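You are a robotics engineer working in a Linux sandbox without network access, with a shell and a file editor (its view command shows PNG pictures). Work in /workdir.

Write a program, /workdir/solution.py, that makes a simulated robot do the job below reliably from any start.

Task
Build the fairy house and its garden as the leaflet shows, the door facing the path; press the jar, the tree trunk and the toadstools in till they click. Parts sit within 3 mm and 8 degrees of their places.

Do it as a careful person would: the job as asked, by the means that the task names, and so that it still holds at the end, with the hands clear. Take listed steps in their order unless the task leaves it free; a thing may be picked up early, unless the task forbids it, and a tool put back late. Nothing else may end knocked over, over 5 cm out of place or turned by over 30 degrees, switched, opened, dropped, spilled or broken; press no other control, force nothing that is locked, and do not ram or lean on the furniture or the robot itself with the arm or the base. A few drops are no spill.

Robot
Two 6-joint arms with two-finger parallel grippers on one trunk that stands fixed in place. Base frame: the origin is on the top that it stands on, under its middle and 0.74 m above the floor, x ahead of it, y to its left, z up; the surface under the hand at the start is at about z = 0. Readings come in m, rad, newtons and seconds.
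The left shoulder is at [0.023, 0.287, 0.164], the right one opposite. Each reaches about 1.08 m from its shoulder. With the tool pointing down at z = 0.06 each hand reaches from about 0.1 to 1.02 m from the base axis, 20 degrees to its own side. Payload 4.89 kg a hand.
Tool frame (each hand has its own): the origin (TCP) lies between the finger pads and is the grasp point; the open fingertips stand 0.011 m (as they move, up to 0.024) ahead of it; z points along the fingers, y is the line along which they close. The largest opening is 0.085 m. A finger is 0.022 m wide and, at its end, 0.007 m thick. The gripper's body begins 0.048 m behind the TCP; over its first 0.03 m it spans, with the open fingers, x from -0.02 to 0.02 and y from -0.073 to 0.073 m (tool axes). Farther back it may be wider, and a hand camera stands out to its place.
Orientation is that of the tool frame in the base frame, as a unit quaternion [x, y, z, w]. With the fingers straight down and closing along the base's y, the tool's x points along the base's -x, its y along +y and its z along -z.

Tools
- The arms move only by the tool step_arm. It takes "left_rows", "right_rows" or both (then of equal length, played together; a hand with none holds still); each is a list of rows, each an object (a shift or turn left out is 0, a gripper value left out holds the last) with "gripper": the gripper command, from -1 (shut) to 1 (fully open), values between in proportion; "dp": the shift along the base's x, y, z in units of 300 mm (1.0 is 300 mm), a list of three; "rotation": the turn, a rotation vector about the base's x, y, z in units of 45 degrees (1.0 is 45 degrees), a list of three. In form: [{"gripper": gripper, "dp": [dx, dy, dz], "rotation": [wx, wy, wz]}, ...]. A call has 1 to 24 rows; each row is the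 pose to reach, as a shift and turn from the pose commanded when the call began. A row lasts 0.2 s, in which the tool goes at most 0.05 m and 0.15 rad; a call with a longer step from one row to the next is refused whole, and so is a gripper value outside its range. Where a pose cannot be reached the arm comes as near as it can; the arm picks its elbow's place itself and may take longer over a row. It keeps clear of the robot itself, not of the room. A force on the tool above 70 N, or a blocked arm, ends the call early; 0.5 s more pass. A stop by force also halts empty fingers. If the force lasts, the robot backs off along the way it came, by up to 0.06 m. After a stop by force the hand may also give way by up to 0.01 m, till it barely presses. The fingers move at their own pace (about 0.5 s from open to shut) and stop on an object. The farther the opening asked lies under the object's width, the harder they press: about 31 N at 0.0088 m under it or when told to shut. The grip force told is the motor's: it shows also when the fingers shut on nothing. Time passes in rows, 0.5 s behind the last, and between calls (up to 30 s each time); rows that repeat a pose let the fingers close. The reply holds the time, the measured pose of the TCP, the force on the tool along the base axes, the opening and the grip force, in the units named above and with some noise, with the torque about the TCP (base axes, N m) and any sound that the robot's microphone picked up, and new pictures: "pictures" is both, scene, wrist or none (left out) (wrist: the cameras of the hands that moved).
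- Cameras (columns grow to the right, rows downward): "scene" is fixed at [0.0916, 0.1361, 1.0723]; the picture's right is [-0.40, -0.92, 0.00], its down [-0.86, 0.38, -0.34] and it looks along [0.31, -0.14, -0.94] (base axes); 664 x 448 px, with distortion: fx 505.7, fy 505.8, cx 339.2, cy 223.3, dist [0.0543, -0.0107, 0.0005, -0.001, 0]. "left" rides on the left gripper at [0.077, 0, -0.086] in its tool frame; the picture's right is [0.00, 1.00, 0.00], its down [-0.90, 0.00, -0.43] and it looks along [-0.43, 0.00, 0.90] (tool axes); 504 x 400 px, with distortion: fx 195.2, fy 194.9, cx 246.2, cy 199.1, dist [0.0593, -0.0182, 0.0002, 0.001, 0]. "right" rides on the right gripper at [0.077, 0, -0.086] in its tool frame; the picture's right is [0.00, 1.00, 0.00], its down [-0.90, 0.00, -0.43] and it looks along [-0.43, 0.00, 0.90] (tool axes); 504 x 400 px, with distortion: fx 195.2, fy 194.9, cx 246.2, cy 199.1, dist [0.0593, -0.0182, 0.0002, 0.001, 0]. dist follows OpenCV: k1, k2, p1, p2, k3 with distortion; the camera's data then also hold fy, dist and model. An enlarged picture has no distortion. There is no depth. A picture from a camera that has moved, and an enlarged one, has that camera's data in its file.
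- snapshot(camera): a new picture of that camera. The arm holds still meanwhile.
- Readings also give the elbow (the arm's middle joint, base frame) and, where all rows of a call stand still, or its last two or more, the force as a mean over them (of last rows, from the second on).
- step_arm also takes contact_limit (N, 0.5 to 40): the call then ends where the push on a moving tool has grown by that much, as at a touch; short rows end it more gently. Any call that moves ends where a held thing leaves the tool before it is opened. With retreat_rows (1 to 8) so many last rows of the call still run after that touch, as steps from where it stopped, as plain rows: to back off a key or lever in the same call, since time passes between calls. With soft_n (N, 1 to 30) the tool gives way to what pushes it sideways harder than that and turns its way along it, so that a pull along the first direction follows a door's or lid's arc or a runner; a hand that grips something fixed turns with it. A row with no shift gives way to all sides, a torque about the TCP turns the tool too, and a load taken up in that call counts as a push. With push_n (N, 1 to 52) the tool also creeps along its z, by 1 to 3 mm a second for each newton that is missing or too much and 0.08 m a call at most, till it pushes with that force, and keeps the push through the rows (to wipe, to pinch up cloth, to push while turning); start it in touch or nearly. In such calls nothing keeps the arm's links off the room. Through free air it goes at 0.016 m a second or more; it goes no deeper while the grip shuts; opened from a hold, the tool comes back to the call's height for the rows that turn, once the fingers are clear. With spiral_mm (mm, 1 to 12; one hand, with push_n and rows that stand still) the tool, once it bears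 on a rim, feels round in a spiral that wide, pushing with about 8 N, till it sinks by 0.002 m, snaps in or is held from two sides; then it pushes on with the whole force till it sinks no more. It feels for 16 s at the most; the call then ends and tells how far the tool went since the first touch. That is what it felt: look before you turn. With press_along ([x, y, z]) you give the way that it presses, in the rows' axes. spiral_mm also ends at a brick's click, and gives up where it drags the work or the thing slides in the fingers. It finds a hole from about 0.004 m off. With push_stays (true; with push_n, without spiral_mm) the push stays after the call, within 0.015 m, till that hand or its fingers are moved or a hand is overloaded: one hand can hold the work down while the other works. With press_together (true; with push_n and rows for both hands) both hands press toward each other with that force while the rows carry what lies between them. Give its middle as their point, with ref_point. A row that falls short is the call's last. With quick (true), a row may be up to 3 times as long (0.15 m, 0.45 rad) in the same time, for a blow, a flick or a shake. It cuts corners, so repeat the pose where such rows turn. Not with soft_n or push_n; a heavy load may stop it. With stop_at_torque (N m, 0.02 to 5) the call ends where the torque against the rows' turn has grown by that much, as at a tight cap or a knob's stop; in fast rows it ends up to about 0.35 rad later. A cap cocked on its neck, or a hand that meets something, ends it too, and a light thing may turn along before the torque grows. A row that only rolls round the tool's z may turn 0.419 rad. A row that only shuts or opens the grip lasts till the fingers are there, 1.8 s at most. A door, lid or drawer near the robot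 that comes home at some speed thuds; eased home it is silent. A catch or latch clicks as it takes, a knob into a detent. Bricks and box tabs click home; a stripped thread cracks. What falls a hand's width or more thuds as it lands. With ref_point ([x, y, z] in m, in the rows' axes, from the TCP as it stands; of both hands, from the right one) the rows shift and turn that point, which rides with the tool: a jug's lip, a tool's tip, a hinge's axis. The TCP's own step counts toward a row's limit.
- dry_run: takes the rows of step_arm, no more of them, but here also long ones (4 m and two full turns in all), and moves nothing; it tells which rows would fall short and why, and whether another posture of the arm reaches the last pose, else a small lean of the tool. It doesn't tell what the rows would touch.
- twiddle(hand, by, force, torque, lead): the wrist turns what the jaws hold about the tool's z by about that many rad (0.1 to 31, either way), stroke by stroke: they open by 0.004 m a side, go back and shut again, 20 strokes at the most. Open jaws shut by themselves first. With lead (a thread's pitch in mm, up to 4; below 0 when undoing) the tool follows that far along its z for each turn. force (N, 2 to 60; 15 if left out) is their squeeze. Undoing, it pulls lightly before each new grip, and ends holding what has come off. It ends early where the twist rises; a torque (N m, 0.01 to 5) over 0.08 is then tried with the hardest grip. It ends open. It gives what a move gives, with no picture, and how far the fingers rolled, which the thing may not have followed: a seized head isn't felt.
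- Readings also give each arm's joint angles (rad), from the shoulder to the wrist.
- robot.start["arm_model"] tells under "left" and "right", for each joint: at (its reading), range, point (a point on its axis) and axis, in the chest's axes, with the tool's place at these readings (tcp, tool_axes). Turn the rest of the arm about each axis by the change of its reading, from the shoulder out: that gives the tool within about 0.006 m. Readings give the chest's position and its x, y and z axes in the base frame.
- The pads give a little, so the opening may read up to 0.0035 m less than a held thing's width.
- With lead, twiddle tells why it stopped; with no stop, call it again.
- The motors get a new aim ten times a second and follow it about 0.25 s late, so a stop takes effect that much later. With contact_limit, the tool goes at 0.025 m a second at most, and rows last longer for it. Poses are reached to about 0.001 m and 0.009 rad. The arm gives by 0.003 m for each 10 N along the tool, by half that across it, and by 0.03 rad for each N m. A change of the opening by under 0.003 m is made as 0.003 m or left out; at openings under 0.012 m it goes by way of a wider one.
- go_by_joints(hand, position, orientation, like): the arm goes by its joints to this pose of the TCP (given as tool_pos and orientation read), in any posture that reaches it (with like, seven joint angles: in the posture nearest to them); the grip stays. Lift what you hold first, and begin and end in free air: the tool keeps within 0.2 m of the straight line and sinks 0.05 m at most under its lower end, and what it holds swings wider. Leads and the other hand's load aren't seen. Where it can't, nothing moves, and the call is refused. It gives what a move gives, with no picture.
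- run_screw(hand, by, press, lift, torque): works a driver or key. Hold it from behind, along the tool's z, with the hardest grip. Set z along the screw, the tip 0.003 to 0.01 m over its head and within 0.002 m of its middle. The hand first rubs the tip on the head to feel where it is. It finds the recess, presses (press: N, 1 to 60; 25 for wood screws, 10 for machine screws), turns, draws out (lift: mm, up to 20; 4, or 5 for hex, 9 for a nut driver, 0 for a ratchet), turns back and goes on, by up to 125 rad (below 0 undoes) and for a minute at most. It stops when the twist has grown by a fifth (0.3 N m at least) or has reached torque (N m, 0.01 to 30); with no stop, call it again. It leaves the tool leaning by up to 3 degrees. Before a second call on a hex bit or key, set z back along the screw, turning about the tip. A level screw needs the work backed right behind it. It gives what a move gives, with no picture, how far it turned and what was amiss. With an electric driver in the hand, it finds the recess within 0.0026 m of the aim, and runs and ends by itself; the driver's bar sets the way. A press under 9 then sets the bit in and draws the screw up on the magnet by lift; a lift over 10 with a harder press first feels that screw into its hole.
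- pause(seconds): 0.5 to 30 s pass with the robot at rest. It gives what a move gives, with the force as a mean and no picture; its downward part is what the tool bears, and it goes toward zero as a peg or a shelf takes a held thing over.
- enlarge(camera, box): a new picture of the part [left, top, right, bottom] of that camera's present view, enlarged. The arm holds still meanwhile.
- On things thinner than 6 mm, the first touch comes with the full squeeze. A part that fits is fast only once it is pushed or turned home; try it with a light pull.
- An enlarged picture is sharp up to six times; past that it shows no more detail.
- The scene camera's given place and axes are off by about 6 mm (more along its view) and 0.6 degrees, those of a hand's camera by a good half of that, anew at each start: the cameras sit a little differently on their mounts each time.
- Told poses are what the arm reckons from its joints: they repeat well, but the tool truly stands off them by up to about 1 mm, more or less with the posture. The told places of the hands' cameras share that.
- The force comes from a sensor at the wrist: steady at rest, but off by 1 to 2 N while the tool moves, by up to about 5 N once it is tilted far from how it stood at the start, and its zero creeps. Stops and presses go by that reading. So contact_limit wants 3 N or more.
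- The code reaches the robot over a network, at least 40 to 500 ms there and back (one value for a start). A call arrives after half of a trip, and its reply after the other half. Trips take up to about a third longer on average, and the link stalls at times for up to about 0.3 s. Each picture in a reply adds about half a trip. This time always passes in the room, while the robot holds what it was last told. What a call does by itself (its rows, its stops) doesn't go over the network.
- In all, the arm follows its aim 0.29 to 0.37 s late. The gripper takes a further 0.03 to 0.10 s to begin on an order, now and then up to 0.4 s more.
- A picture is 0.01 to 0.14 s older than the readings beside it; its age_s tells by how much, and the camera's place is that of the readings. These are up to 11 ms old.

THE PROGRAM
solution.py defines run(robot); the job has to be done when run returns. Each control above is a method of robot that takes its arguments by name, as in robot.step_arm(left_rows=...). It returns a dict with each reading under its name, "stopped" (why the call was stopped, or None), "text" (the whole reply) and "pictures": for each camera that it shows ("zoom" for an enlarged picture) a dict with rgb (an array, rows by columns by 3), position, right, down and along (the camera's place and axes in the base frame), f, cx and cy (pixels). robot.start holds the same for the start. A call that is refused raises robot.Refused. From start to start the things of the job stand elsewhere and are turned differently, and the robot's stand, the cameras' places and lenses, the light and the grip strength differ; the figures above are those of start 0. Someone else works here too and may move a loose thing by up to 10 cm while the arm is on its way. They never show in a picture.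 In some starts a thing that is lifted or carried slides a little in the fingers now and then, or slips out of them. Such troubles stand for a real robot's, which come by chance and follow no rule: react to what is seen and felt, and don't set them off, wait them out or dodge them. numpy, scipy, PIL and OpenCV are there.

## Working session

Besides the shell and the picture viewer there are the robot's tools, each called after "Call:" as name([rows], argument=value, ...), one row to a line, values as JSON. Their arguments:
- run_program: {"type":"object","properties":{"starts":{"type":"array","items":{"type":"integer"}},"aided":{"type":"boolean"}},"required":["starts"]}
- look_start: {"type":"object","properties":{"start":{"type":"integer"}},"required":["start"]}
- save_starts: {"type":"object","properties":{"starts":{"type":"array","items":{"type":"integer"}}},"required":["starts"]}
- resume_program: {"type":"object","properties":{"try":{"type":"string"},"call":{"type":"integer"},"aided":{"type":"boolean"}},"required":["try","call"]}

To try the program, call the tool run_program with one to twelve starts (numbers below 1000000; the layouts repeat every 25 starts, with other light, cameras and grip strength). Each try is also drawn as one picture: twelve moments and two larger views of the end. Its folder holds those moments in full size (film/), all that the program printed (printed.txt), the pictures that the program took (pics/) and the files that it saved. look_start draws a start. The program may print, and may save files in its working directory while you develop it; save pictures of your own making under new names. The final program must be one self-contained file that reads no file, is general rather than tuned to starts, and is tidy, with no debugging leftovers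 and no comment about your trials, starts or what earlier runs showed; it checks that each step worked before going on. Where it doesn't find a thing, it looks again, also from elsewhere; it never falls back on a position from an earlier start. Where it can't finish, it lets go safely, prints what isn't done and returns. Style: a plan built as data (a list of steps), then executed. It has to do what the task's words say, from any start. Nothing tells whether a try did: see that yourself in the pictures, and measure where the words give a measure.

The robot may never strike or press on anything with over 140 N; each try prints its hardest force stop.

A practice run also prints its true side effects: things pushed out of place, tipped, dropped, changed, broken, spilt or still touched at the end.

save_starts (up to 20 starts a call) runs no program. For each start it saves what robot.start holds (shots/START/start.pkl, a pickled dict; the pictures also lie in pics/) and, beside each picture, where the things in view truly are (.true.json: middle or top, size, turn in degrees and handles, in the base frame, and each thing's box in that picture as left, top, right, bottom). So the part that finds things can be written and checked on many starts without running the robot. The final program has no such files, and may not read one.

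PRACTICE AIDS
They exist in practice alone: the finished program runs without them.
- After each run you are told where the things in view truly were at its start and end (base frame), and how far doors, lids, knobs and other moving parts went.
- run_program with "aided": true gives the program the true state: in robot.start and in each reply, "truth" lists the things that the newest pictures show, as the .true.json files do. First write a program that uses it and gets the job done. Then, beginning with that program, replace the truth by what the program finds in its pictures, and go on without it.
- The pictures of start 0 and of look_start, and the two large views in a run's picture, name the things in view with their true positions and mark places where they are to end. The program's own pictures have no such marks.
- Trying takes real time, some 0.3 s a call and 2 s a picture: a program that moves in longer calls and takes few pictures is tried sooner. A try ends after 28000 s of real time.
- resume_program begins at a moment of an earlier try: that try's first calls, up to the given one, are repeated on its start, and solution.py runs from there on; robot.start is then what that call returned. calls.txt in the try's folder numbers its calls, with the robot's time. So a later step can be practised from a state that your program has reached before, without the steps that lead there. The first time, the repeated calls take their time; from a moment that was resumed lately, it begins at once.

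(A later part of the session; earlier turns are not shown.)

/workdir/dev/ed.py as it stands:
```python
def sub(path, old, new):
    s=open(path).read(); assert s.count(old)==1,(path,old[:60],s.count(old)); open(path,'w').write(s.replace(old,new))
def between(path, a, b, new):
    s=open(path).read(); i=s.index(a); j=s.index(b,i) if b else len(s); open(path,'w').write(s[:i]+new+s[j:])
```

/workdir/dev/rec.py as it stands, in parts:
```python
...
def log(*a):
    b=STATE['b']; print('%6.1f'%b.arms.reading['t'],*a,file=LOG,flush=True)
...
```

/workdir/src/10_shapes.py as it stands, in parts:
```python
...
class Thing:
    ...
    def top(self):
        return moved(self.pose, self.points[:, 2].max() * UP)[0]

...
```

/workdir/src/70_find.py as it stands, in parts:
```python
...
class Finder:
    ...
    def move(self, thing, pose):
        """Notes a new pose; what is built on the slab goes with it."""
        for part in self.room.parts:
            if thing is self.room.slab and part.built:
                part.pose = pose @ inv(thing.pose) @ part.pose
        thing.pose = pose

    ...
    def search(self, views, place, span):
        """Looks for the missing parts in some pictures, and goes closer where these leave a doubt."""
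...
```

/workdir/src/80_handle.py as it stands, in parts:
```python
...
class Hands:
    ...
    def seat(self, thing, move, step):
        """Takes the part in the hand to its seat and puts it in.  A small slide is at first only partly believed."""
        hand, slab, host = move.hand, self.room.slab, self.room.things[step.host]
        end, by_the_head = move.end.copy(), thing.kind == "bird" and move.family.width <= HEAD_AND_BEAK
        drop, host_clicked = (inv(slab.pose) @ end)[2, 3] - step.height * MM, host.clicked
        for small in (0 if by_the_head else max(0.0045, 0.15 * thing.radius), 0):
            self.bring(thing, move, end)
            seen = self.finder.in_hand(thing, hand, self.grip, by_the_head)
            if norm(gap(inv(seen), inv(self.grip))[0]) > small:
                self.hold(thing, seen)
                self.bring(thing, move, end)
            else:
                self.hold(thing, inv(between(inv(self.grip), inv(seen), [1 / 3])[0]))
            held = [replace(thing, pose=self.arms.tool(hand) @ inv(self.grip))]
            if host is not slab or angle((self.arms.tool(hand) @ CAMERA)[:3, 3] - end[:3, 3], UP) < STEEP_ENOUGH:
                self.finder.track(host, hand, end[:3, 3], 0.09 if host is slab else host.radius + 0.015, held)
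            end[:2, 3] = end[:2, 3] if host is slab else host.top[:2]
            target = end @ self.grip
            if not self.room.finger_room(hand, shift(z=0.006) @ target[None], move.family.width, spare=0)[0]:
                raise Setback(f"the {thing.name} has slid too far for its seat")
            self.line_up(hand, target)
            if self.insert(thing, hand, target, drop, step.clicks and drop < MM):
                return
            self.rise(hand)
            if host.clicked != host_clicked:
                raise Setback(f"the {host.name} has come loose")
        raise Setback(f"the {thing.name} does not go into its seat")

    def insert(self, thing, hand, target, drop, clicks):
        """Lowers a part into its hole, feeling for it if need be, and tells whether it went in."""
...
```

```bash
cd /workdir; python3 - <<'E'
import sys; sys.path.insert(0,'dev')
from ed import *
sub('src/80_handle.py','''            end[:2, 3] = end[:2, 3] if host is slab else host.top[:2]
''','''            if host is not slab:
                end[:2, 3] = (move.end[:2, 3] + host.top[:2]) / 2
''')
E
for s in 66; do grep -v hunch runs/030_start$s/log.txt | cut -c1-170 | awk '/BUILT tree crown/{f=1} f{print} /BUILT left side/{exit}' | grep -v "track\|lower short\|holding"; done; grep -c "spiral" runs/030_*/log.txt; grep -h " ! \|SHOVE\|PRESS\|ADJUST\|pop\|leant" runs/030_*/log.txt | cut -c1-150
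```

```text
 697.6 BUILT tree crown [0.5, 0.0, 0.9] 0.0 cpu 164
 706.5 examine bird pic 88 0.80 [230.2, 374.9, 16.7] tilt 0 dir 161 yaw -156 True | err [1.2, 0.9, -0.3] true tilt 0 yaw -156.0
 706.5 PLAN bird #365 left cost 5.1 w 16 open 22/30 lean 30/30 to [334.9, 87.6, 106.0] tilt 0 dir -63 yaw -93 SEAT
 731.6 in_hand bird pic 90 sup 0.94 foot moved [0.5, 0.1, -0.1] rot 1 belief | err [1.1, -0.3, 0.3]  seen | err [1.4, 0.0, 0.2] true tilt 1 yaw -93.0
 737.4    #378 {'contact_limit': 4.5} [339.0, 86.5, 129.0] [0.2, 0.1, 2.3] 0.0157  in row 13 (left hand): touch; the commanded pose now lies on the row's line, as far alo
 747.0 examine bird pic 93 0.84 [335.6, 87.2, 106.7] tilt 0 dir -80 yaw -92 True | err [0.6, 0.2, 0.7] true tilt 0 yaw -93.0
 747.0 BUILT bird [0.7, -0.4, 0.7] 0.1 cpu 174
 756.5 examine roof pic 95 0.66 [328.1, 311.9, 42.9] tilt 0 dir 172 yaw -1 True | err [1.1, -0.1, -0.1] true tilt 0 yaw 90.0
 756.5 PLAN roof #389 left cost 0.2 w 21 open 35/35 lean 0/0 to [306.5, 2.8, 117.0] tilt 0 dir -63 yaw -48 SEAT
 777.4 in_hand roof pic 97 sup 0.76 foot moved [-0.3, 0.5, 0.3] rot 1 belief | err [1.4, -0.5, -0.6]  seen | err [1.4, -0.3, -0.3] true tilt 0 yaw 44.0
 797.5 examine roof pic 101 0.53 [306.4, 2.5, 116.6] tilt 0 dir 135 yaw -49 True | err [0.4, -0.5, -0.4] true tilt 0 yaw 44.0
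 797.5 BUILT roof [-0.1, -0.3, -0.4] 0.0 cpu 182
 809.0 examine chimney pot pic 103 0.92 [319.1, 153.7, 15.7] tilt 0 dir -151 yaw 2 True | err [1.1, -0.3, 0.7] true tilt 0 yaw -32.0
 809.0 PLAN chimney pot #419 left cost 0.1 w 16 open 30/30 lean 0/0 to [306.5, 2.8, 146.0] tilt 0 dir -63 yaw -18 SEAT
 829.8 in_hand chimney pot pic 105 sup 0.90 foot moved [0.1, 0.3, 0.4] rot 1 belief | err [1.1, -0.7, 0.7]  seen | err [1.5, -0.4, 1.1] true tilt 1 yaw -51.0
 835.8    #434 {'contact_limit': 4.5} [306.5, 1.7, 175.2] [-0.1, 0.3, 1.4] 0.0157  in row 13 (left hand): touch; the commanded pose now lies on the row's line, as far alo
 844.6 examine chimney pot pic 108 0.80 [306.4, 2.3, 146.1] tilt 0 dir -170 yaw -17 True | err [0.4, -0.7, 0.1] true tilt 0 yaw -51.0
 844.6 BUILT chimney pot [-0.2, -0.5, 0.1] 0.0 cpu 186
 856.8 examine left side fence pic 110 0.77 [230.9, -311.8, 29.9] tilt 0 dir 167 yaw 90 True | err [0.9, 0.2, 0.9] true tilt 0 yaw -90.0
 856.8 PLAN left side fence #446 right cost 0.7 w 6 open 20/20 lean 15/15 to [267.3, 111.6, 33.0] tilt 0 dir -63 yaw -3 SEAT
 879.9 in_hand left side fence pic 112 sup 0.70 foot moved [2.0, -0.0, -0.5] rot 4 belief | err [0.5, 1.5, 0.3]  seen | err [1.0, 1.3, -0.2] true tilt 0 yaw 178.0
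 894.4    #464 {'contact_limit': 4.5} [230.7, -306.6, 57.4] [0.5, 0.3, 1.0] 0.0064  in row 13 (right hand): touch; the commanded pose now lies on the row's line, as far a
 897.6   ! transfer the left side fence has slid too far for its seat
 915.4 check_slab sup 0.92 [276.5, 3.4, 16.0] tilt 0 dir -65 yaw -92 | err [0.5, -0.6, -0.0] true tilt 0 yaw -93.0
 937.0 examine left side fence pic 121 0.78 [230.8, -311.5, 29.8] tilt 0 dir 152 yaw 90 True | err [0.8, -0.5, 0.8] true tilt 0 yaw -90.0
 937.0 PLAN left side fence #486 right cost 0.8 w 6 open 20/20 lean 15/15 to [267.1, 110.9, 33.0] tilt 0 dir -65 yaw -2 SEAT
 959.1 in_hand left side fence pic 123 sup 0.94 foot moved [-0.1, 0.1, 0.1] rot 1 belief | err [0.5, 0.8, -0.0]  seen | err [0.8, 0.8, 0.1] true tilt 0 yaw 178.0
 963.8    #500 {'contact_limit': 4.5} [271.8, 110.8, 70.5] [-0.8, 1.4, 0.4] 0.0064  in row 8 (right hand): touch; the commanded pose now lies on the row's line, as far al
 971.5   press 9 9.6: 70.5 70.6/-0,2,5 66.6/-0,2,0 63.6/1,1,1 62.3/0,3,2 61.7/0,-0,7 61.7/-1,2,10 62.1/1,4,-1 drift [-0.1, 0.1]
 982.5 examine left side fence pic 126 0.84 [268.5, 111.4, 34.5] tilt 0 dir 88 yaw -2 True | err [1.5, 0.4, 1.5] true tilt 0 yaw 177.0
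 982.5 BUILT left side fence [1.3, 0.5, 1.5] 0.1 cpu 198
runs/030_start102/log.txt:1
runs/030_start103/log.txt:0
runs/030_start104/log.txt:0
runs/030_start105/log.txt:0
runs/030_start106/log.txt:1
runs/030_start107/log.txt:1
runs/030_start108/log.txt:0
runs/030_start109/log.txt:0
runs/030_start110/log.txt:1
runs/030_start111/log.txt:0
runs/030_start40/log.txt:0
runs/030_start66/log.txt:1
 717.8 ADJUST tree crown #416 left cost 0.0 w 43 open 57/57 lean 0/0 to [398.1, 86.3, 81.0] tilt 0 dir -43 yaw -135 
 819.4   ! transfer stopped in row 3 (left hand): the held thing left the tool; the commanded pose is now the measured one
 954.9 ADJUST bird #535 left cost 0.7 w 16 open 30/30 lean 0/0 to [398.8, 86.4, 106.0] tilt 0 dir -41 yaw -90 
 276.6 ADJUST jar #141 left cost 0.0 w 58 open 72/72 lean 0/0 to [425.2, 99.8, 61.0] tilt 0 dir 114 yaw -90 
 290.8    #148 {'contact_limit': 9.0} [423.4, 99.3, 98.6] [0.5, 2.7, 1.3] 0.0576  ['heard: pop']
 299.8 PRESS jar
 320.3   ! track the yellow toadstool is not where it was
 320.3   ! pick_up the yellow toadstool is not where it was
 320.3   ! transfer the yellow toadstool is not where it was
 664.4 ADJUST bird #370 left cost 0.7 w 16 open 30/30 lean 0/0 to [412.5, 31.0, 106.0] tilt 0 dir -3 yaw -86 
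 897.6   ! transfer the left side fence has slid too far for its seat
```

```bash
cd /workdir; grep -v hunch runs/030_start102/log.txt | cut -c1-175 | awk '/BUILT tree trunk/{f=1} f{print} /BUILT bird/{exit}' | grep -v "lower short"; echo; grep -v hunch runs/030_start103/log.txt | cut -c1-175 | awk '/BUILT candle/{f=1} f{print} /BUILT jar/{exit}' | grep -v "lower short"
```

```text
 568.5 BUILT tree trunk [-0.1, -0.4, 0.7] 0.0 cpu 140
 574.8 examine tree crown pic 77 0.82 [264.6, 323.1, 37.7] tilt 0 dir -157 yaw 103 True | err [-0.4, 0.1, 0.7] true tilt 0 yaw 90.0
 574.8 PLAN tree crown #326 left cost 0.2 w 43 open 57/57 lean 7/8 to [398.6, 86.9, 81.0] tilt 0 dir -46 yaw 75 SEAT
 580.9 track tree crown pic 78 sup 0.75 moved [0.3, 0.4, 0.0] | err [-0.1, 0.5, 0.7] true tilt 0 yaw 90.0
 588.0   holding 40.9 38 N
 592.4 in_hand tree crown pic 79 sup 0.37 foot moved [-2.8, 2.5, 5.7] rot 0 belief | err [-0.4, -0.4, 7.3]  seen | err [-3.1, 2.1, 13.0] true tilt 1 yaw 63.0
 593.8 track tree trunk pic 80 sup 0.97 moved [0.0, -0.3, 0.0] | err [-0.5, -0.8, 0.2] true tilt 1 yaw 78.0
 596.8    #339 {'contact_limit': 4.5} [403.0, 82.4, 123.7] [-0.4, -0.8, 1.4] 0.0409  in row 4 (left hand): touch; the commanded pose now lies on the row's line, as far along a
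 599.7   press 9 32.9: 123.7 123.7/-0,-0,6 123.7/-1,0,11 123.7/-0,0,1 drift [0.5, -0.5]
 617.0    #343 {'push_n': 9.0, 'spiral_mm': 4} [404.2, 82.5, 123.5] [-1.6, -1.6, 8.1] 0.0409  ['the left tool went since the first touch: [0.0004, 0.0008, 0.0]']
 637.5   press 17 32.7: 123.5 123.5/-1,-1,12 122.5/-1,-2,15 120.4/1,-2,15 118.5/0,-2,14 116.3/1,-2,14 114.8/1,-2,14 112.9/1,-2,14 110.4/1,-2,13 109.2/2,-1,16 108.6/2,-2,16 107
 650.0 examine tree crown pic 82 -0.00 None True 
 664.2 examine tree crown pic 87 0.61 [481.6, 46.3, 21.6] tilt 65 dir 64 yaw 156 True | err [-0.4, -0.7, 0.6] true tilt 113 yaw 102.0
 664.2 PLAN tree crown #384 left cost 9.1 w 43 open 49/57 lean 17/82 to [398.6, 86.9, 81.0] tilt 0 dir -46 yaw -15 SEAT
 670.3 track tree crown pic 88 sup 0.76 moved [0.1, -0.5, -0.0] | err [-0.3, -1.2, 0.6] true tilt 113 yaw 102.0
 677.3   holding 42.8 38 N
 690.2 in_hand tree crown pic 89 sup 0.69 foot moved [-0.3, -0.8, -0.9] rot 0 belief | err [-0.4, 1.1, -1.0]  seen | err [-0.9, 0.4, -1.9] true tilt 177 yaw -90.0
 690.2 track tree trunk pic 90 sup 0.50 moved [-1.8, 2.9, -0.0] | err [-1.3, 1.1, -0.8] true tilt 3 yaw 88.0
 694.8    #399 {'contact_limit': 4.5} [402.8, 107.8, 81.3] [-1.9, -0.4, -0.5] 0.0428  in row 12 (left hand): touch; the commanded pose now lies on the row's line, as far along
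 698.6   press 9 4.6: 81.3 79.5/-0,-0,1 77.6/-0,-1,7 76.2/1,-2,9 76.7/0,-1,2 drift [0.6, 0.4]
 708.4 examine tree crown pic 92 0.62 [396.6, 88.1, 80.7] tilt 0 dir 121 yaw -141 True | err [-0.4, 0.1, -0.3] true tilt 178 yaw -90.0
 717.8 check_slab sup 0.90 [344.0, 0.4, 16.0] tilt 0 dir -43 yaw -90 | err [-1.0, 0.4, -0.0] true tilt 0 yaw -90.0
 717.8 ADJUST tree crown #416 left cost 0.0 w 43 open 57/57 lean 0/0 to [398.1, 86.3, 81.0] tilt 0 dir -43 yaw -135 
 723.0 track tree crown pic 96 sup 0.63 moved [-0.0, -0.1, 0.0] | err [-0.4, -0.0, -0.3] true tilt 178 yaw -90.0
 729.8   holding 42.8 37 N
 739.8 examine tree crown pic 98 0.62 [397.3, 86.9, 81.5] tilt 0 dir -53 yaw 73 True | err [-0.7, -0.1, 0.5] true tilt 179 yaw -83.0
 739.8 BUILT tree crown [-0.8, 0.6, 0.5] 0.0 cpu 157
 747.7 examine bird pic 100 0.83 [184.6, 450.1, 8.5] tilt 107 dir 15 yaw -138 True | err [0.6, -0.9, 0.5] true tilt 107 yaw -130.0
 747.7 PLAN bird #434 left cost 4.1 w 22 open 36/36 lean 51/51 to [240.0, 195.4, 26.5] tilt 107 dir 15 yaw -138 
 775.8 track bird pic 101 sup 0.97 moved [0.7, 0.5, -0.0] | err [1.3, -0.4, 0.5] true tilt 107 yaw -130.0
 781.7   holding 22.3 19 N
 800.5 examine bird pic 103 0.73 [239.1, 198.2, 26.7] tilt 110 dir 10 yaw -125 True | err [0.1, -0.8, 0.7] true tilt 110 yaw -125.0
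 800.5 PLAN bird #453 left cost 3.2 w 14 open 28/28 lean 0/26 to [300.0, 195.4, 25.8] tilt 84 dir 30 yaw -43 
 810.6 track bird pic 104 sup 0.90 moved [-1.3, -0.6, 0.0] | err [-1.2, -1.4, 0.7] true tilt 110 yaw -125.0
 817.0    #459 {} [257.1, 196.9, 43.8] [-1.7, -0.2, 1.0] 0.0109  in row 1 (left hand): the held thing left the tool; the commanded pose is now the measured o []
 817.0   holding 10.9 14 N
 818.2    #460 {} [256.9, 197.0, 62.3] [-1.1, -0.1, 0.2] 0.0084  in row 3 (left hand): the held thing left the tool; the commanded pose is now the measured o []
 819.4   ! transfer stopped in row 3 (left hand): the held thing left the tool; the commanded pose is now the measured one
 839.4 check_slab sup 0.92 [344.2, 0.5, 16.0] tilt 0 dir -40 yaw -90 | err [-0.8, 0.5, -0.0] true tilt 0 yaw -90.0
 856.7 examine bird pic 112 0.82 [246.5, 181.4, 26.8] tilt 88 dir 65 yaw 154 True | err [-0.5, 0.4, -0.2] true tilt 88 yaw 154.0
 856.7 PLAN bird #481 left cost 7.2 w 12 open 26/26 lean 2/90 to [398.7, 86.7, 106.0] tilt 0 dir -40 yaw -60 SEAT
 870.0 track bird pic 113 sup 0.99 moved [0.1, -0.7, 0.0] | err [-0.5, -0.3, -0.2] true tilt 88 yaw 154.0
 875.9   holding 11.2 38 N
 885.9 in_hand bird pic 114 sup 0.86 foot moved [-0.0, 0.8, -1.0] rot 1 belief | err [-1.2, -0.5, -0.0]  seen | err [-1.4, 0.4, -1.1] true tilt 1 yaw -62.0
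 887.4 track tree crown pic 115 sup 0.72 moved [0.5, 2.2, 0.0] | err [-0.1, 2.2, 0.5] true tilt 179 yaw -83.0
 903.6 examine bird pic 117 0.89 [397.7, 87.3, 107.0] tilt 0 dir 173 yaw -62 True | err [-1.3, -0.7, 1.0] true tilt 1 yaw -62.0
 914.7 check_slab sup 0.91 [343.8, 0.6, 16.0] tilt 0 dir -37 yaw -90 | err [-1.2, 0.6, -0.0] true tilt 0 yaw -90.0
 914.7 PLAN bird #510 left cost 0.8 w 16 open 30/30 lean 0/0 to [398.5, 86.6, 106.0] tilt 0 dir -37 yaw -90 SEAT
 919.3 track bird pic 121 sup 0.99 moved [-0.2, 0.4, -0.0] | err [-1.5, -0.3, 1.0] true tilt 1 yaw -62.0
 925.4   holding 16.1 38 N
 928.8 in_hand bird pic 122 sup 0.62 foot moved [0.7, -0.4, -0.7] rot 0 belief | err [-0.5, 0.8, 0.2]  seen | err [0.3, 0.5, -0.6] true tilt 1 yaw -113.0
 928.8 track tree crown pic 123 sup 0.83 moved [-0.3, -2.1, 0.0] | err [-0.8, 0.3, 0.5] true tilt 179 yaw -84.0
 942.6 examine bird pic 125 0.85 [396.7, 86.9, 107.3] tilt 0 dir 90 yaw -113 True | err [-1.3, 0.9, 1.3] true tilt 1 yaw -113.0
 954.9 check_slab sup 0.95 [344.1, 0.5, 16.0] tilt 0 dir -41 yaw -90 | err [-0.9, 0.5, -0.0] true tilt 0 yaw -90.0
 954.9 ADJUST bird #535 left cost 0.7 w 16 open 30/30 lean 0/0 to [398.8, 86.4, 106.0] tilt 0 dir -41 yaw -90 
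 959.3 track bird pic 129 sup 0.98 moved [0.2, 0.1, -0.0] | err [-1.0, 1.0, 1.3] true tilt 1 yaw -113.0
 965.5   holding 16.1 38 N
 975.8 examine bird pic 131 0.80 [399.1, 86.7, 107.2] tilt 0 dir 86 yaw -90 True | err [-1.9, 0.7, 1.2] true tilt 0 yaw -90.0
 975.8 BUILT bird [0.3, 0.3, 1.2] 0.1 cpu 214

 161.5 BUILT candle [-0.1, -0.4, -0.4] 0.0 cpu 99
 172.0 examine jar pic 28 0.53 [517.0, 274.4, 29.0] tilt 90 dir -130 yaw -40 False | err [0.0, -0.6, 1.0] true tilt 90 yaw -40.0
 172.0 PLAN jar #79 left cost 3.0 w 58 open 72/72 lean 45/45 to [195.0, 40.1, 39.0] tilt 0 dir 0 yaw -60 
 181.7 track jar pic 29 sup 0.59 moved [-1.4, -1.5, 0.0] | err [-1.3, -2.1, 1.1] true tilt 90 yaw -40.0
 188.9   holding 56.8 37 N
 200.3    #93 {'contact_limit': 4.5} [204.1, 47.5, 70.6] [0.4, -2.3, 1.1] 0.0568  in row 9 (left hand): touch; the commanded pose now lies on the row's line, as far along as  
 224.1 examine jar pic 35 0.62 [195.7, 39.2, 38.4] tilt 0 dir -125 yaw 4 True | err [-0.3, 0.2, -0.6] true tilt 0 yaw 7.0
 224.1 PLAN jar #108 left cost 0.4 w 58 open 72/72 lean 0/0 to [425.3, 100.2, 61.0] tilt 0 dir 79 yaw -90 SEAT
 233.4 track jar pic 36 sup 0.45 moved [-0.3, -0.3, 0.0] | err [-0.6, -0.0, -0.6] true tilt 0 yaw 7.0
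 240.2   holding 56.8 37 N
 248.1 in_hand jar pic 37 sup 0.58 foot moved [1.5, 0.4, 3.1] rot 1 belief | err [-0.4, 0.1, -0.7]  seen | err [0.7, 0.6, 2.4] true tilt 0 yaw -87.0
 248.1 track slab pic 38 sup 0.79 moved [0.0, 0.0, 0.0] | err [0.3, 0.1, 0.0] true tilt 0 yaw -90.0
 253.5    #123 {'contact_limit': 4.5} [425.4, 99.7, 97.4] [-0.5, -0.6, 1.1] 0.0568  in row 15 (left hand): touch; the commanded pose now lies on the row's line, as far along a
 258.6   press 40 4.9: 97.4 97.3/-2,-0,6 97.2/-3,1,14 97.1/-3,1,18 96.1/-4,3,21 SNAP 96.1/-0,-0,1 drift [-0.5, 0.3]
 267.7 examine jar pic 40 0.63 [425.8, 101.3, 62.3] tilt 0 dir -121 yaw -80 True | err [0.8, 1.3, 1.3] true tilt 0 yaw -87.0
 276.6 check_slab sup 0.90 [395.2, 99.8, 16.0] tilt 0 dir 114 yaw -90 | err [0.2, -0.2, -0.0] true tilt 0 yaw -90.0
 276.6 ADJUST jar #141 left cost 0.0 w 58 open 72/72 lean 0/0 to [425.2, 99.8, 61.0] tilt 0 dir 114 yaw -90 
 282.6 track jar pic 44 sup 0.68 moved [-1.4, -1.5, 0.0] | err [-0.6, -0.1, 1.4] true tilt 0 yaw -87.0
 289.3   holding 58.0 37 N
 290.8    #148 {'contact_limit': 9.0} [423.4, 99.3, 98.6] [0.5, 2.7, 1.3] 0.0576  ['heard: pop']
 292.0    #149 {} [423.2, 98.4, 97.9] [-0.5, 0.2, 0.7] 0.072  ['heard: snap']
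 299.8 examine jar pic 46 0.56 [425.1, 99.3, 61.1] tilt 0 dir -128 yaw -90 True | err [0.1, 0.3, 0.1] true tilt 0 yaw -90.0
 299.8 PRESS jar
 317.4   press 40 12.0: 124.0 123.9/-1,1,8 123.9/-3,2,16 123.9/-4,2,21 123.9/-3,3,28 123.9/-2,-0,32 123.8/-3,4,39 123.8/-4,1,42 124.0/0,0,3 drift [0.0, -0.1]
 325.5 examine jar pic 48 0.61 [426.2, 100.5, 62.2] tilt 0 dir -124 yaw -87 True | err [1.2, 1.5, 1.2] true tilt 0 yaw -90.0
 325.5 BUILT jar [1.0, 0.7, 1.2] 2.7 cpu 114
```

```bash
cd /workdir; python3 - <<'E'
import re,glob,collections,numpy as np
n=0
for f in sorted(glob.glob('runs/02[0-8]*/log.txt')+glob.glob('runs/01[6-9]*/log.txt')+glob.glob('runs/030*/log.txt')):
    L=open(f).read().split('\n'); w=None
    for i,l in enumerate(L):
        m=re.search(r'holding (\S+)',l)
        if m: w=float(m[1])
        m=re.search(r'in_hand (.*) pic (\d+) sup (\S+) foot moved (\[.*?\]) rot (\d+) belief \| err (\[.*?\]) +seen \| err (\[.*?\]) true tilt (\d+)',l)
        if m:
            n+=1
            b,s=np.array(eval(m[6])),np.array(eval(m[7]))
            if max(np.linalg.norm(b),np.linalg.norm(s))>4: print(f[5:17],m[1].split()[-1],m[2],w,'sup',m[3],'rot',m[5],'tilt',m[8],'belief',b,'seen',s)
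        if '! in_hand' in l: print(f[5:17],l)
print(n)
print('spirals')
for f in sorted(glob.glob('runs/02[3-8]*/log.txt')+glob.glob('runs/030*/log.txt')):
    L=open(f).read().split('\n'); name=''
    for i,l in enumerate(L):
        m=re.search(r'PLAN (.*?) #',l)
        if m: name=m[1].split()[-1]
        if 'spiral_mm' in l:
            z=float(re.search(r'\[\S+, \S+, (\S+)\]',l)[1]); p=re.search(r'press 9 (\S+): (\S+).* (\S+?)/\S+ drift',L[i-1])
            nxt=re.search(r'press (\d+) (\S+): (\S+).* (\S+?)/\S+ (SNAP )?drift',L[i+1]) or re.search(r'press (\d+) (\S+): (\S+).* (\S+?)/\S+ (SNAP )?drift',L[i+2])
            after=[x for x in L[i+1:i+8] if 'examine' in x or 'in_hand' in x or ' ! ' in x][:1]
            print(f[5:17],name,'short',p and p[1],'sank %.1f'%(float(p[3])-z) if p else '', 'then',nxt and '%s N: %.1f of %s'%(nxt[1],float(nxt[3])-float(nxt[4]),nxt[2]),'|',after and after[0].split()[1], after and after[0].split('|')[-1][:50])
E
```

```text
016_start11/ arch 148 8.4 sup 0.89 rot 3 tilt 0 belief [ 0.2 -0.6 -6.3] seen [ 0.9 -0.4 -3.2]
016_start14/ toadstool 46 25.9 sup 0.66 rot 0 tilt 17 belief [0.7 3.2 1.1] seen [ 0.1  4.3 -1. ]
016_start2/l toadstool 53 25.2 sup 0.98 rot 1 tilt 0 belief [1.  0.6 0. ] seen [-0.6 -0.3  4.2]
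016_start21/ toadstool 78 25.7 sup 0.80 rot 0 tilt 17 belief [-0.   3.1  0.7] seen [0.  4.  0.3]
016_start21/ 1137.1   ! in_hand the bird has slid in the fingers
016_start21/ bird 149 15.8 sup 0.53 rot 14 tilt 17 belief [-2.5 -9.8 -3. ] seen [-0.8 -6.7 -3.6]
016_start8/l crown 95 40.8 sup 0.50 rot 11 tilt 1 belief [0.5 0.2 8.4] seen [-2.9  1.2  9.5]
016_start8/l crown 97 40.8 sup 0.79 rot 7 tilt 6 belief [-4.6  2.1  8.1] seen [-0.6  1.1  1. ]
022_start21/  744.9   ! in_hand the bird has slid in the fingers
022_start22/ toadstool 24 25.2 sup 0.98 rot 1 tilt 0 belief [ 0.1 -0.1  0.6] seen [-1.4 -1.9  3.9]
023_start27/  881.8   ! in_hand the bird has slid in the fingers
024_start31/ toadstool 69 25.2 sup 0.92 rot 1 tilt 0 belief [-0.9 -2.   4.1] seen [-0.3 -1.4  0.7]
024_start31/ toadstool 71 25.2 sup 0.90 rot 1 tilt 3 belief [-1.1 -1.5  3.8] seen [-1.2 -1.5  0.8]
024_start41/ fence 119 6.3 sup 0.99 rot 1 tilt 1 belief [0.2 0.3 4.2] seen [0.8 0.3 1.3]
024_start42/ toadstool 62 25.7 sup 0.93 rot 1 tilt 0 belief [-0.7 -0.3  0.9] seen [-1.6 -1.5  3.9]
024_start43/ crown 93 42.4 sup 0.52 rot 0 tilt 1 belief [ 1.2 -0.4  1.7] seen [ 3.2 -0.9 -2.7]
024_start48/ toadstool 46 26.0 sup 0.92 rot 1 tilt 0 belief [0.6 0.7 0.4] seen [-0.9 -1.1  4. ]
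024_start48/ fence 127 6.4 sup 0.95 rot 0 tilt 0 belief [-0.3 -0.1  5.6] seen [-0.2 -2.8  7.1]
024_start49/ fence 142 6.5 sup 0.97 rot 0 tilt 0 belief [0.2 0.3 4.1] seen [ 0.2 -0.3  0.6]
024_start49/ fence 156 6.5 sup 0.99 rot 0 tilt 0 belief [1.1 0.7 4. ] seen [1.  0.5 0.9]
026_start34/ toadstool 62 25.6 sup 0.95 rot 1 tilt 0 belief [1.  0.7 0.7] seen [-0.1 -0.5  4.1]
026_start36/ toadstool 58 25.5 sup 0.69 rot 19 tilt 19 belief [-1.1  4.2  0.5] seen [-0.4  1.3  2.2]
026_start36/ toadstool 72 25.2 sup 0.70 rot 1 tilt 1 belief [0.4 0.4 1.4] seen [1.2 1.8 4.3]
026_start36/ toadstool 79 25.2 sup 0.97 rot 1 tilt 0 belief [-0.  -0.5  1. ] seen [-1.3  0.5  4. ]
026_start63/ fence 139 6.5 sup 0.72 rot 0 tilt 1 belief [ 1.4 -0.8  0.5] seen [-0.2 -0.4  4. ]
027_start44/ fence 130 6.2 sup 0.93 rot 0 tilt 0 belief [ 0.3 -0.4  4.2] seen [ 1.  -0.3  1.4]
027_start54/ toadstool 52 25.2 sup 0.96 rot 1 tilt 0 belief [-0.4 -0.2  1.3] seen [-1.2 -1.6  3.6]
027_start55/ toadstool 45 25.6 sup 0.89 rot 1 tilt 0 belief [-1.  -0.4  0.4] seen [-1.6 -1.2  3.6]
027_start64/ roof 97 20.0 sup 0.74 rot 0 tilt 0 belief [ 0.2 -0.2  5. ] seen [0.3 0.2 0.6]
027_start64/ pot 114 15.7 sup 0.45 rot 5 tilt 47 belief [-7.3  7.6 -2.1] seen [-6.6  6.7 -1.3]
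027_start65/ crown 83 42.8 sup 0.71 rot 2 tilt 94 belief [ 0.9  2.4 -3.8] seen [0.3 2.  0.1]
027_start70/ fence 122 6.2 sup 0.98 rot 1 tilt 0 belief [-0.1 -1.1  5.9] seen [-0.3 -1.1  1.5]
027_start90/ toadstool 58 25.5 sup 0.95 rot 0 tilt 0 belief [-1.3 -0.3  1.1] seen [-2.  -1.3  3.4]
028_start102 toadstool 50 24.8 sup 0.96 rot 1 tilt 1 belief [-0.1  0.7 -0.3] seen [-1.9  0.3  3.9]
028_start102 crown 74 40.9 sup 0.58 rot 15 tilt 0 belief [-2.4  0.8 -4.4] seen [-0.9 -0.3 -0.3]
028_start102  698.2   ! in_hand the tree crown has slid in the fingers
028_start51/ crown 70 43.2 sup 0.77 rot 2 tilt 2 belief [-0.7 -0.8  0.6] seen [-0.7  0.1  4.1]
028_start51/ fence 123 6.5 sup 0.94 rot 0 tilt 1 belief [-0.  -0.   5.1] seen [-1.5 -0.2  7.4]
028_start53/ fence 147 6.5 sup 0.96 rot 0 tilt 0 belief [ 2.5  0.4 -3.8] seen [1.3 0.5 0.5]
028_start56/ toadstool 45 25.2 sup 0.90 rot 2 tilt 1 belief [0.2 2.4 5.1] seen [-0.1  1.1  2.9]
028_start59/ toadstool 69 25.7 sup 0.96 rot 1 tilt 0 belief [ 0.2 -0.4  0.2] seen [-1.5 -0.4  4. ]
028_start60/  545.5   ! in_hand the back red toadstool has slid in the fingers
028_start67/ toadstool 55 25.0 sup 0.98 rot 1 tilt 0 belief [-0.  -1.2  1.6] seen [-1.4 -1.8  3.8]
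030_start102 toadstool 55 25.7 sup 0.93 rot 1 tilt 1 belief [-0.3  0.3  0.1] seen [-1.9 -0.3  3.6]
030_start102 crown 79 40.9 sup 0.37 rot 0 tilt 1 belief [-0.4 -0.4  7.3] seen [-3.1  2.1 13. ]
030_start102 arch 178 8.4 sup 0.99 rot 2 tilt 0 belief [-0.9  0.7 -4.8] seen [-0.9 -0.1 -1.5]
030_start104 fence 113 6.3 sup 1.00 rot 0 tilt 0 belief [-0.9  0.1  4.7] seen [-0.8 -0.1  1.6]
030_start105 toadstool 36 25.5 sup 0.93 rot 1 tilt 0 belief [-0.9 -0.3  0.1] seen [-0.6 -1.9  3.6]
030_start105 toadstool 43 25.5 sup 0.98 rot 1 tilt 0 belief [-1.   0.2  1.4] seen [-1.7 -0.9  4. ]
030_start106 fence 114 6.4 sup 0.96 rot 0 tilt 0 belief [-0.5  0.4  4. ] seen [0.2 0.7 0.7]
030_start107 toadstool 70 25.2 sup 0.95 rot 2 tilt 0 belief [-3.8  0.   2.7] seen [-3.6  0.7  1.5]
030_start66/ fence 137 6.4 sup 0.67 rot 2 tilt 3 belief [-0.3 -3.7  4.1] seen [-0.5 -2.1  4.2]
1092
spirals
023_start3/l fence short 12.4 sank 11.4 then None | examine  err [-0.1, -0.7, -0.1] true tilt 0 yaw 0.0
024_start26/ fence short 9.2 sank 9.9 then None | examine  err [0.1, -0.4, 0.4] true tilt 0 yaw -5.0
024_start31/ toadstool short 15.1 sank 6.1 then 17 N: 1.2 of 8.7 | in_hand  err [-1.2, -1.5, 0.8] true tilt 3 yaw -108.0
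024_start35/ toadstool short 12.7 sank 6.3 then 40 N: 10.5 of 9.3 | examine  err [-0.7, 0.1, 0.5] true tilt 4 yaw 78.0
024_start35/ bird short 11.4 sank 11.1 then None | examine  err [-1.5, 0.2, 0.4] true tilt 1 yaw -89.0
024_start42/ toadstool short 12.2 sank 7.2 then 40 N: 4.3 of 7.9 | examine  err [0.1, -0.6, 0.4] true tilt 1 yaw -128.0
024_start43/ toadstool short 14.6 sank 7.2 then 17 N: 0.5 of 7.4 | examine  err [0.3, -0.0, 1.3] true tilt 3 yaw 125.0
024_start43/ pot short 14.4 sank 10.8 then 17 N: 0.1 of 3.4 | examine  err [0.5, 0.0, 0.9] true tilt 0 yaw 119.0
024_start43/ fence short 12.0 sank 11.3 then None | examine  err [0.5, 0.6, 0.9] true tilt 0 yaw -89.0
024_start43/ arch short 10.5 sank 11.1 then None | examine  err [0.0, -0.0, -1.2] true tilt 0 yaw -89.0
024_start47/ fence short 12.5 sank 8.7 then None | examine  err [0.1, -0.6, 1.1] true tilt 0 yaw -89.0
024_start49/ toadstool short 12.4 sank 5.8 then 40 N: 10.4 of 9.6 | examine  513.7 examine back red toadstool pic 70 0.03 None
026_start36/ toadstool short 8.7 sank 5.6 then 40 N: 5.2 of 4.8 | examine  err [1.4, -1.4, 1.1] true tilt 5 yaw -58.0
026_start36/ toadstool short 12.7 sank 3.6 then None | in_hand  err [-0.4, -1.4, 3.1] true tilt 7 yaw -88.0
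026_start36/ toadstool short 12.2 sank 4.7 then 40 N: 7.9 of 5.5 | examine  err [0.1, 3.8, 1.3] true tilt 5 yaw -80.0
026_start45/ toadstool short 12.6 sank 4.2 then 40 N: 5.5 of 6.3 | examine  err [-0.3, -0.7, -0.0] true tilt 1 yaw -29.0
026_start71/ fence short 12.5 sank 8.9 then None | examine  err [0.7, -0.9, 0.9] true tilt 0 yaw -88.0
027_start61/ toadstool short 12.8 sank 5.7 then 40 N: 5.5 of 10.0 | examine  err [-0.5, 1.1, 1.0] true tilt 2 yaw 104.0
027_start65/ crown short 22.1 sank 1.2 then 17 N: 1.0 of 17.4 | in_hand  err [0.3, 2.0, 0.1] true tilt 94 yaw 56.0
027_start65/ crown short 22.5 sank 0.9 then 17 N: 0.2 of 21.5 | !  702.1   ! transfer the tree crown does not go int
027_start88/ fence short 11.8 sank 11.0 then None | examine  err [0.7, -0.7, 1.2] true tilt 0 yaw 179.0
027_start90/ fence short 11.9 sank 10.0 then None | examine  err [-0.4, 0.0, 0.3] true tilt 0 yaw -180.0
027_start90/ fence short 11.7 sank 11.0 then None | examine  err [-0.7, -1.5, 0.2] true tilt 0 yaw -90.0
028_start102 toadstool short 14.8 sank 6.9 then 40 N: 4.3 of 10.9 | examine  err [-0.7, 0.5, 1.1] true tilt 0 yaw 105.0
028_start102 crown short 21.1 sank 8.7 then 17 N: 1.8 of 12.3 | in_hand  err [-0.5, 0.5, 0.3] true tilt 14 yaw 63.0
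028_start53/ toadstool short 9.7 sank 7.0 then 40 N: 3.9 of 5.7 | examine  err [-0.0, -1.3, -0.6] true tilt 2 yaw -157.0
028_start56/ toadstool short 12.5 sank 3.6 then None | in_hand  err [1.1, 1.9, 1.9] true tilt 6 yaw 35.0
028_start56/ toadstool short 12.7 sank 4.7 then 40 N: 12.7 of 11.0 | examine  450.1 examine yellow toadstool pic 50 0.11 None T
028_start67/ toadstool short 12.3 sank 6.0 then 40 N: 4.3 of 9.1 | examine  err [-0.5, -0.7, 1.1] true tilt 2 yaw 116.0
028_start96/ fence short 10.1 sank 7.9 then None | examine  err [-0.4, 0.5, 0.4] true tilt 0 yaw -88.0
030_start102 crown short 32.9 sank 0.2 then 17 N: 31.6 of 32.7 | examine  650.0 examine tree crown pic 82 -0.00 None True 
030_start106 toadstool short 12.9 sank 6.2 then 40 N: 3.9 of 9.5 | examine  err [-0.1, 1.0, -0.5] true tilt 1 yaw 33.0
030_start107 toadstool short 13.3 sank 8.4 then 40 N: 4.0 of 7.8 | examine  err [-1.9, 0.5, 1.3] true tilt 2 yaw -145.0
030_start110 bird short 11.1 sank 11.2 then None | examine  err [-0.7, -0.6, 0.8] true tilt 1 yaw -88.0
030_start66/ fence short 15.8 sank 11.8 then 17 N: 0.0 of 4.1 | examine  err [1.5, -0.4, 0.8] true tilt 0 yaw 87.0
```

```bash
cd /workdir; python3 - <<'E'
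import re,glob,collections,numpy as np
out=[]
for f in sorted(glob.glob('runs/02[0-8]*/log.txt')+glob.glob('runs/01[6-9]*/log.txt')+glob.glob('runs/030*/log.txt')):
    L=open(f).read().split('\n')
    for i,l in enumerate(L):
        if 'PLAN tree crown' in l and 'SEAT' in l and 'true tilt 0' in L[i+1]:
            t='\n'.join(L[i:i+8]); h=re.search(r'holding (\S+)',t); b=re.search(r'sup (\S+) foot.*belief \| err (\[.*?\]) +seen \| err (\[.*?\])',t); s=re.search(r'lower short (\S+)',t)
            if h and b: out.append((float(h[1]),f[5:17],re.search(r'lean (\S+)',l)[1],s[1],b[1],b[2],b[3]))
for o in sorted(out)[:14]: print(*o)
print(len(out),np.percentile([o[0] for o in out],[10,25,50,75,100]), np.percentile([float(o[4]) for o in out],[0,10,25,50,75]))
E
sed -n 1,60p src/75_grasp.py
```

```text
40.7 030_start105 0/0 0.8 0.78 [-0.4, 0.6, -3.5] [0.1, 0.5, 0.1]
40.7 030_start40/ 15/15 0.1 0.80 [-0.3, -0.3, 0.7] [-0.1, 1.5, 3.5]
40.8 016_start8/l 0/0 0.6 0.50 [0.5, 0.2, 8.4] [-2.9, 1.2, 9.5]
40.8 023_start27/ 7/8 0.2 0.84 [0.4, 0.5, 0.8] [-0.2, 0.9, 2.6]
40.8 027_start55/ 0/0 0.1 0.63 [-0.5, -0.0, 0.9] [-0.4, -0.1, -0.1]
40.8 027_start62/ 0/0 -0.2 0.69 [-0.0, 0.4, 1.4] [1.0, 0.2, -0.1]
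40.9 016_start2/l 7/8 0.1 0.84 [0.9, -0.2, 1.1] [0.1, 1.3, 2.1]
40.9 016_start20/ 7/7 0.3 0.86 [0.4, -0.9, -0.1] [-0.3, 0.3, 2.6]
40.9 028_start102 7/8 0.7 0.58 [-2.4, 0.8, -4.4] [-0.9, -0.3, -0.3]
40.9 030_start102 7/8 0.2 0.37 [-0.4, -0.4, 7.3] [-3.1, 2.1, 13.0]
41.0 016_start13/ 8/7 0.2 0.86 [-0.5, 1.2, -0.6] [-0.9, 1.2, 1.9]
41.0 022_start13/ 7/7 -0.3 0.88 [-0.9, -0.4, 0.7] [-1.1, 0.7, 2.8]
41.0 023_start38/ 7/7 -0.3 0.90 [-0.2, -0.1, 0.6] [-0.7, 0.4, 1.8]
41.0 024_start77/ 7/8 0.1 0.89 [0.8, -0.8, 0.7] [0.0, 0.8, 2.6]
77 [40.9 41.2 42.  42.8 43.2] [0.37 0.63 0.69 0.76 0.82]
# ---------------------------------------------------------------- choosing grasps

# The holds of a pad on a spot, with their costs: how far the spot lies off its middle, and behind its tip.
OFFSETS, DEPTHS = {0: 0, -4: 0.4, 4: 0.4, -7: 1.2, 7: 1.2}, {7: 0, 10: 0.1, 4.5: 0.6, 3: 1.5}
FULL = {(offset, depth): OFFSETS[offset] + DEPTHS[depth] for depth in DEPTHS for offset in OFFSETS}
CORNER = {(offset, 1.5): 0 for offset in (-8.5, -7, 7, 8.5)}

# A grip, in millimetres and degrees: the height on the part's axis that the pads close on, the part's width there,
# the turns of the closing line about that axis (None for any), the most pitch, how little it is liked, and the holds.
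Grip = namedtuple("Grip", "height width turns pitch cost holds", defaults=(None, 140, 0, FULL))
ANY_TURN = range(0, 360, 15)
GRIPS = {
    "candle": [Grip(13, 35.8)],
    "jar": [Grip(62, 58, pitch=60), Grip(46, 58, cost=0.2)],
    "yellow toadstool": [Grip(31, 26)],
    "red toadstool": [Grip(31, 26)],
    "trunk": [Grip(42, 14.3), Grip(28, 15.5, cost=0.5)],
    "crown": [Grip(19, 42.8)],
    "bird": [Grip(18.3, 16.3, (70, 80, 90, 100, 110, 250, 260, 270, 280, 290))],
    "roof": [Grip(43, 21, pitch=15)],
    "pot": [Grip(26, 16)],
    "fence": [Grip(32, 6.3, (0, 180), 30), Grip(27, 58, (90, 270), cost=1), Grip(33, 58, (90, 270), 90, 4, CORNER)],
    "arch": [Grip(62, 8.6, (0, 180), 30), Grip(38, 42.6, (90, 270), cost=1), Grip(42, 42.6, (90, 270), 90, 4, CORNER)],
}
BIRD_NECK, HEAD_AND_BEAK = 0.0256, 0.014
LYING = {"jar": 90, "yellow toadstool": 73, "red toadstool": 73, "trunk": 88, "pot": 86, "candle": 90, "bird": 84}
SLACK, MOST_LEAN, MOST_SLANT = 0.004, 92, 0.45
DROPS = {0: 0, 0.003: 1.5, 0.006: 4}                 # how far above its seat a part may be let go, and the cost

# Tool poses in the part's frame, their costs, and the width between the shut pads.
Family = namedtuple("Family", "tools costs width")
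Move = namedtuple("Move", "cost hand grip family pick_opening end put_opening")


def closing_turns(pose, choice):
    """The turns about a part's axis, out of a choice or else any, at which the closing line lies about level."""
    up = pose[2, :3]
    turns = (heading(up) if norm(up[:2]) > 0.01 else 0) + np.array(ANY_TURN) if choice is None else choice
    return [yaw for yaw in turns if abs(up @ turn("z", yaw)[:3, 1]) < (0.06 if choice is None else MOST_SLANT)]


def head_grasps(bird, pose):
    """The families of grasps that take a lying bird by its head and beak, with the pads' edges clear of its tail."""
    head = bird.points[bird.points[:, 2] > BIRD_NECK]
    for yaw in closing_turns(pose, None) if pose[2, 2] < 0.5 else ():
        across = head @ turn("z", yaw)[:3, 1]
        width, middle = min(np.ptp(across), HEAD_AND_BEAK), (across.min() + across.max()) / 2
        pitches, depths = np.array(list(product((82, 86, 90, 97, 104, 110), (7.5, 6.5, 5.5, 4.5)))).T
        tools = [shift(z=BIRD_NECK) @ tool_facing(yaw, pitch) @ shift(0.011, middle, depth * MM - fingertip(width))
                 for pitch, depth in zip(pitches, depths)]
        yield Family(np.array(tools), 8 - depths, width)


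def grasps(thing, pose):
    """The families of grasps by which a part in a pose can be put into its seat."""
    for grip in GRIPS[thing.kind]:
        turns, width = closing_turns(pose, grip.turns), grip.width * MM
        pitches = [pitch for pitch in np.arange(-135, 136, 7.5) if abs(pitch) <= grip.pitch]
        aims = np.array([shift(z=grip.height * MM) @ tool_facing(yaw, pitch) for yaw in turns for pitch in pitches])
        nudges = np.array([shift(offset * MM, 0, depth * MM - fingertip(width)) for offset, depth in grip.holds])
```

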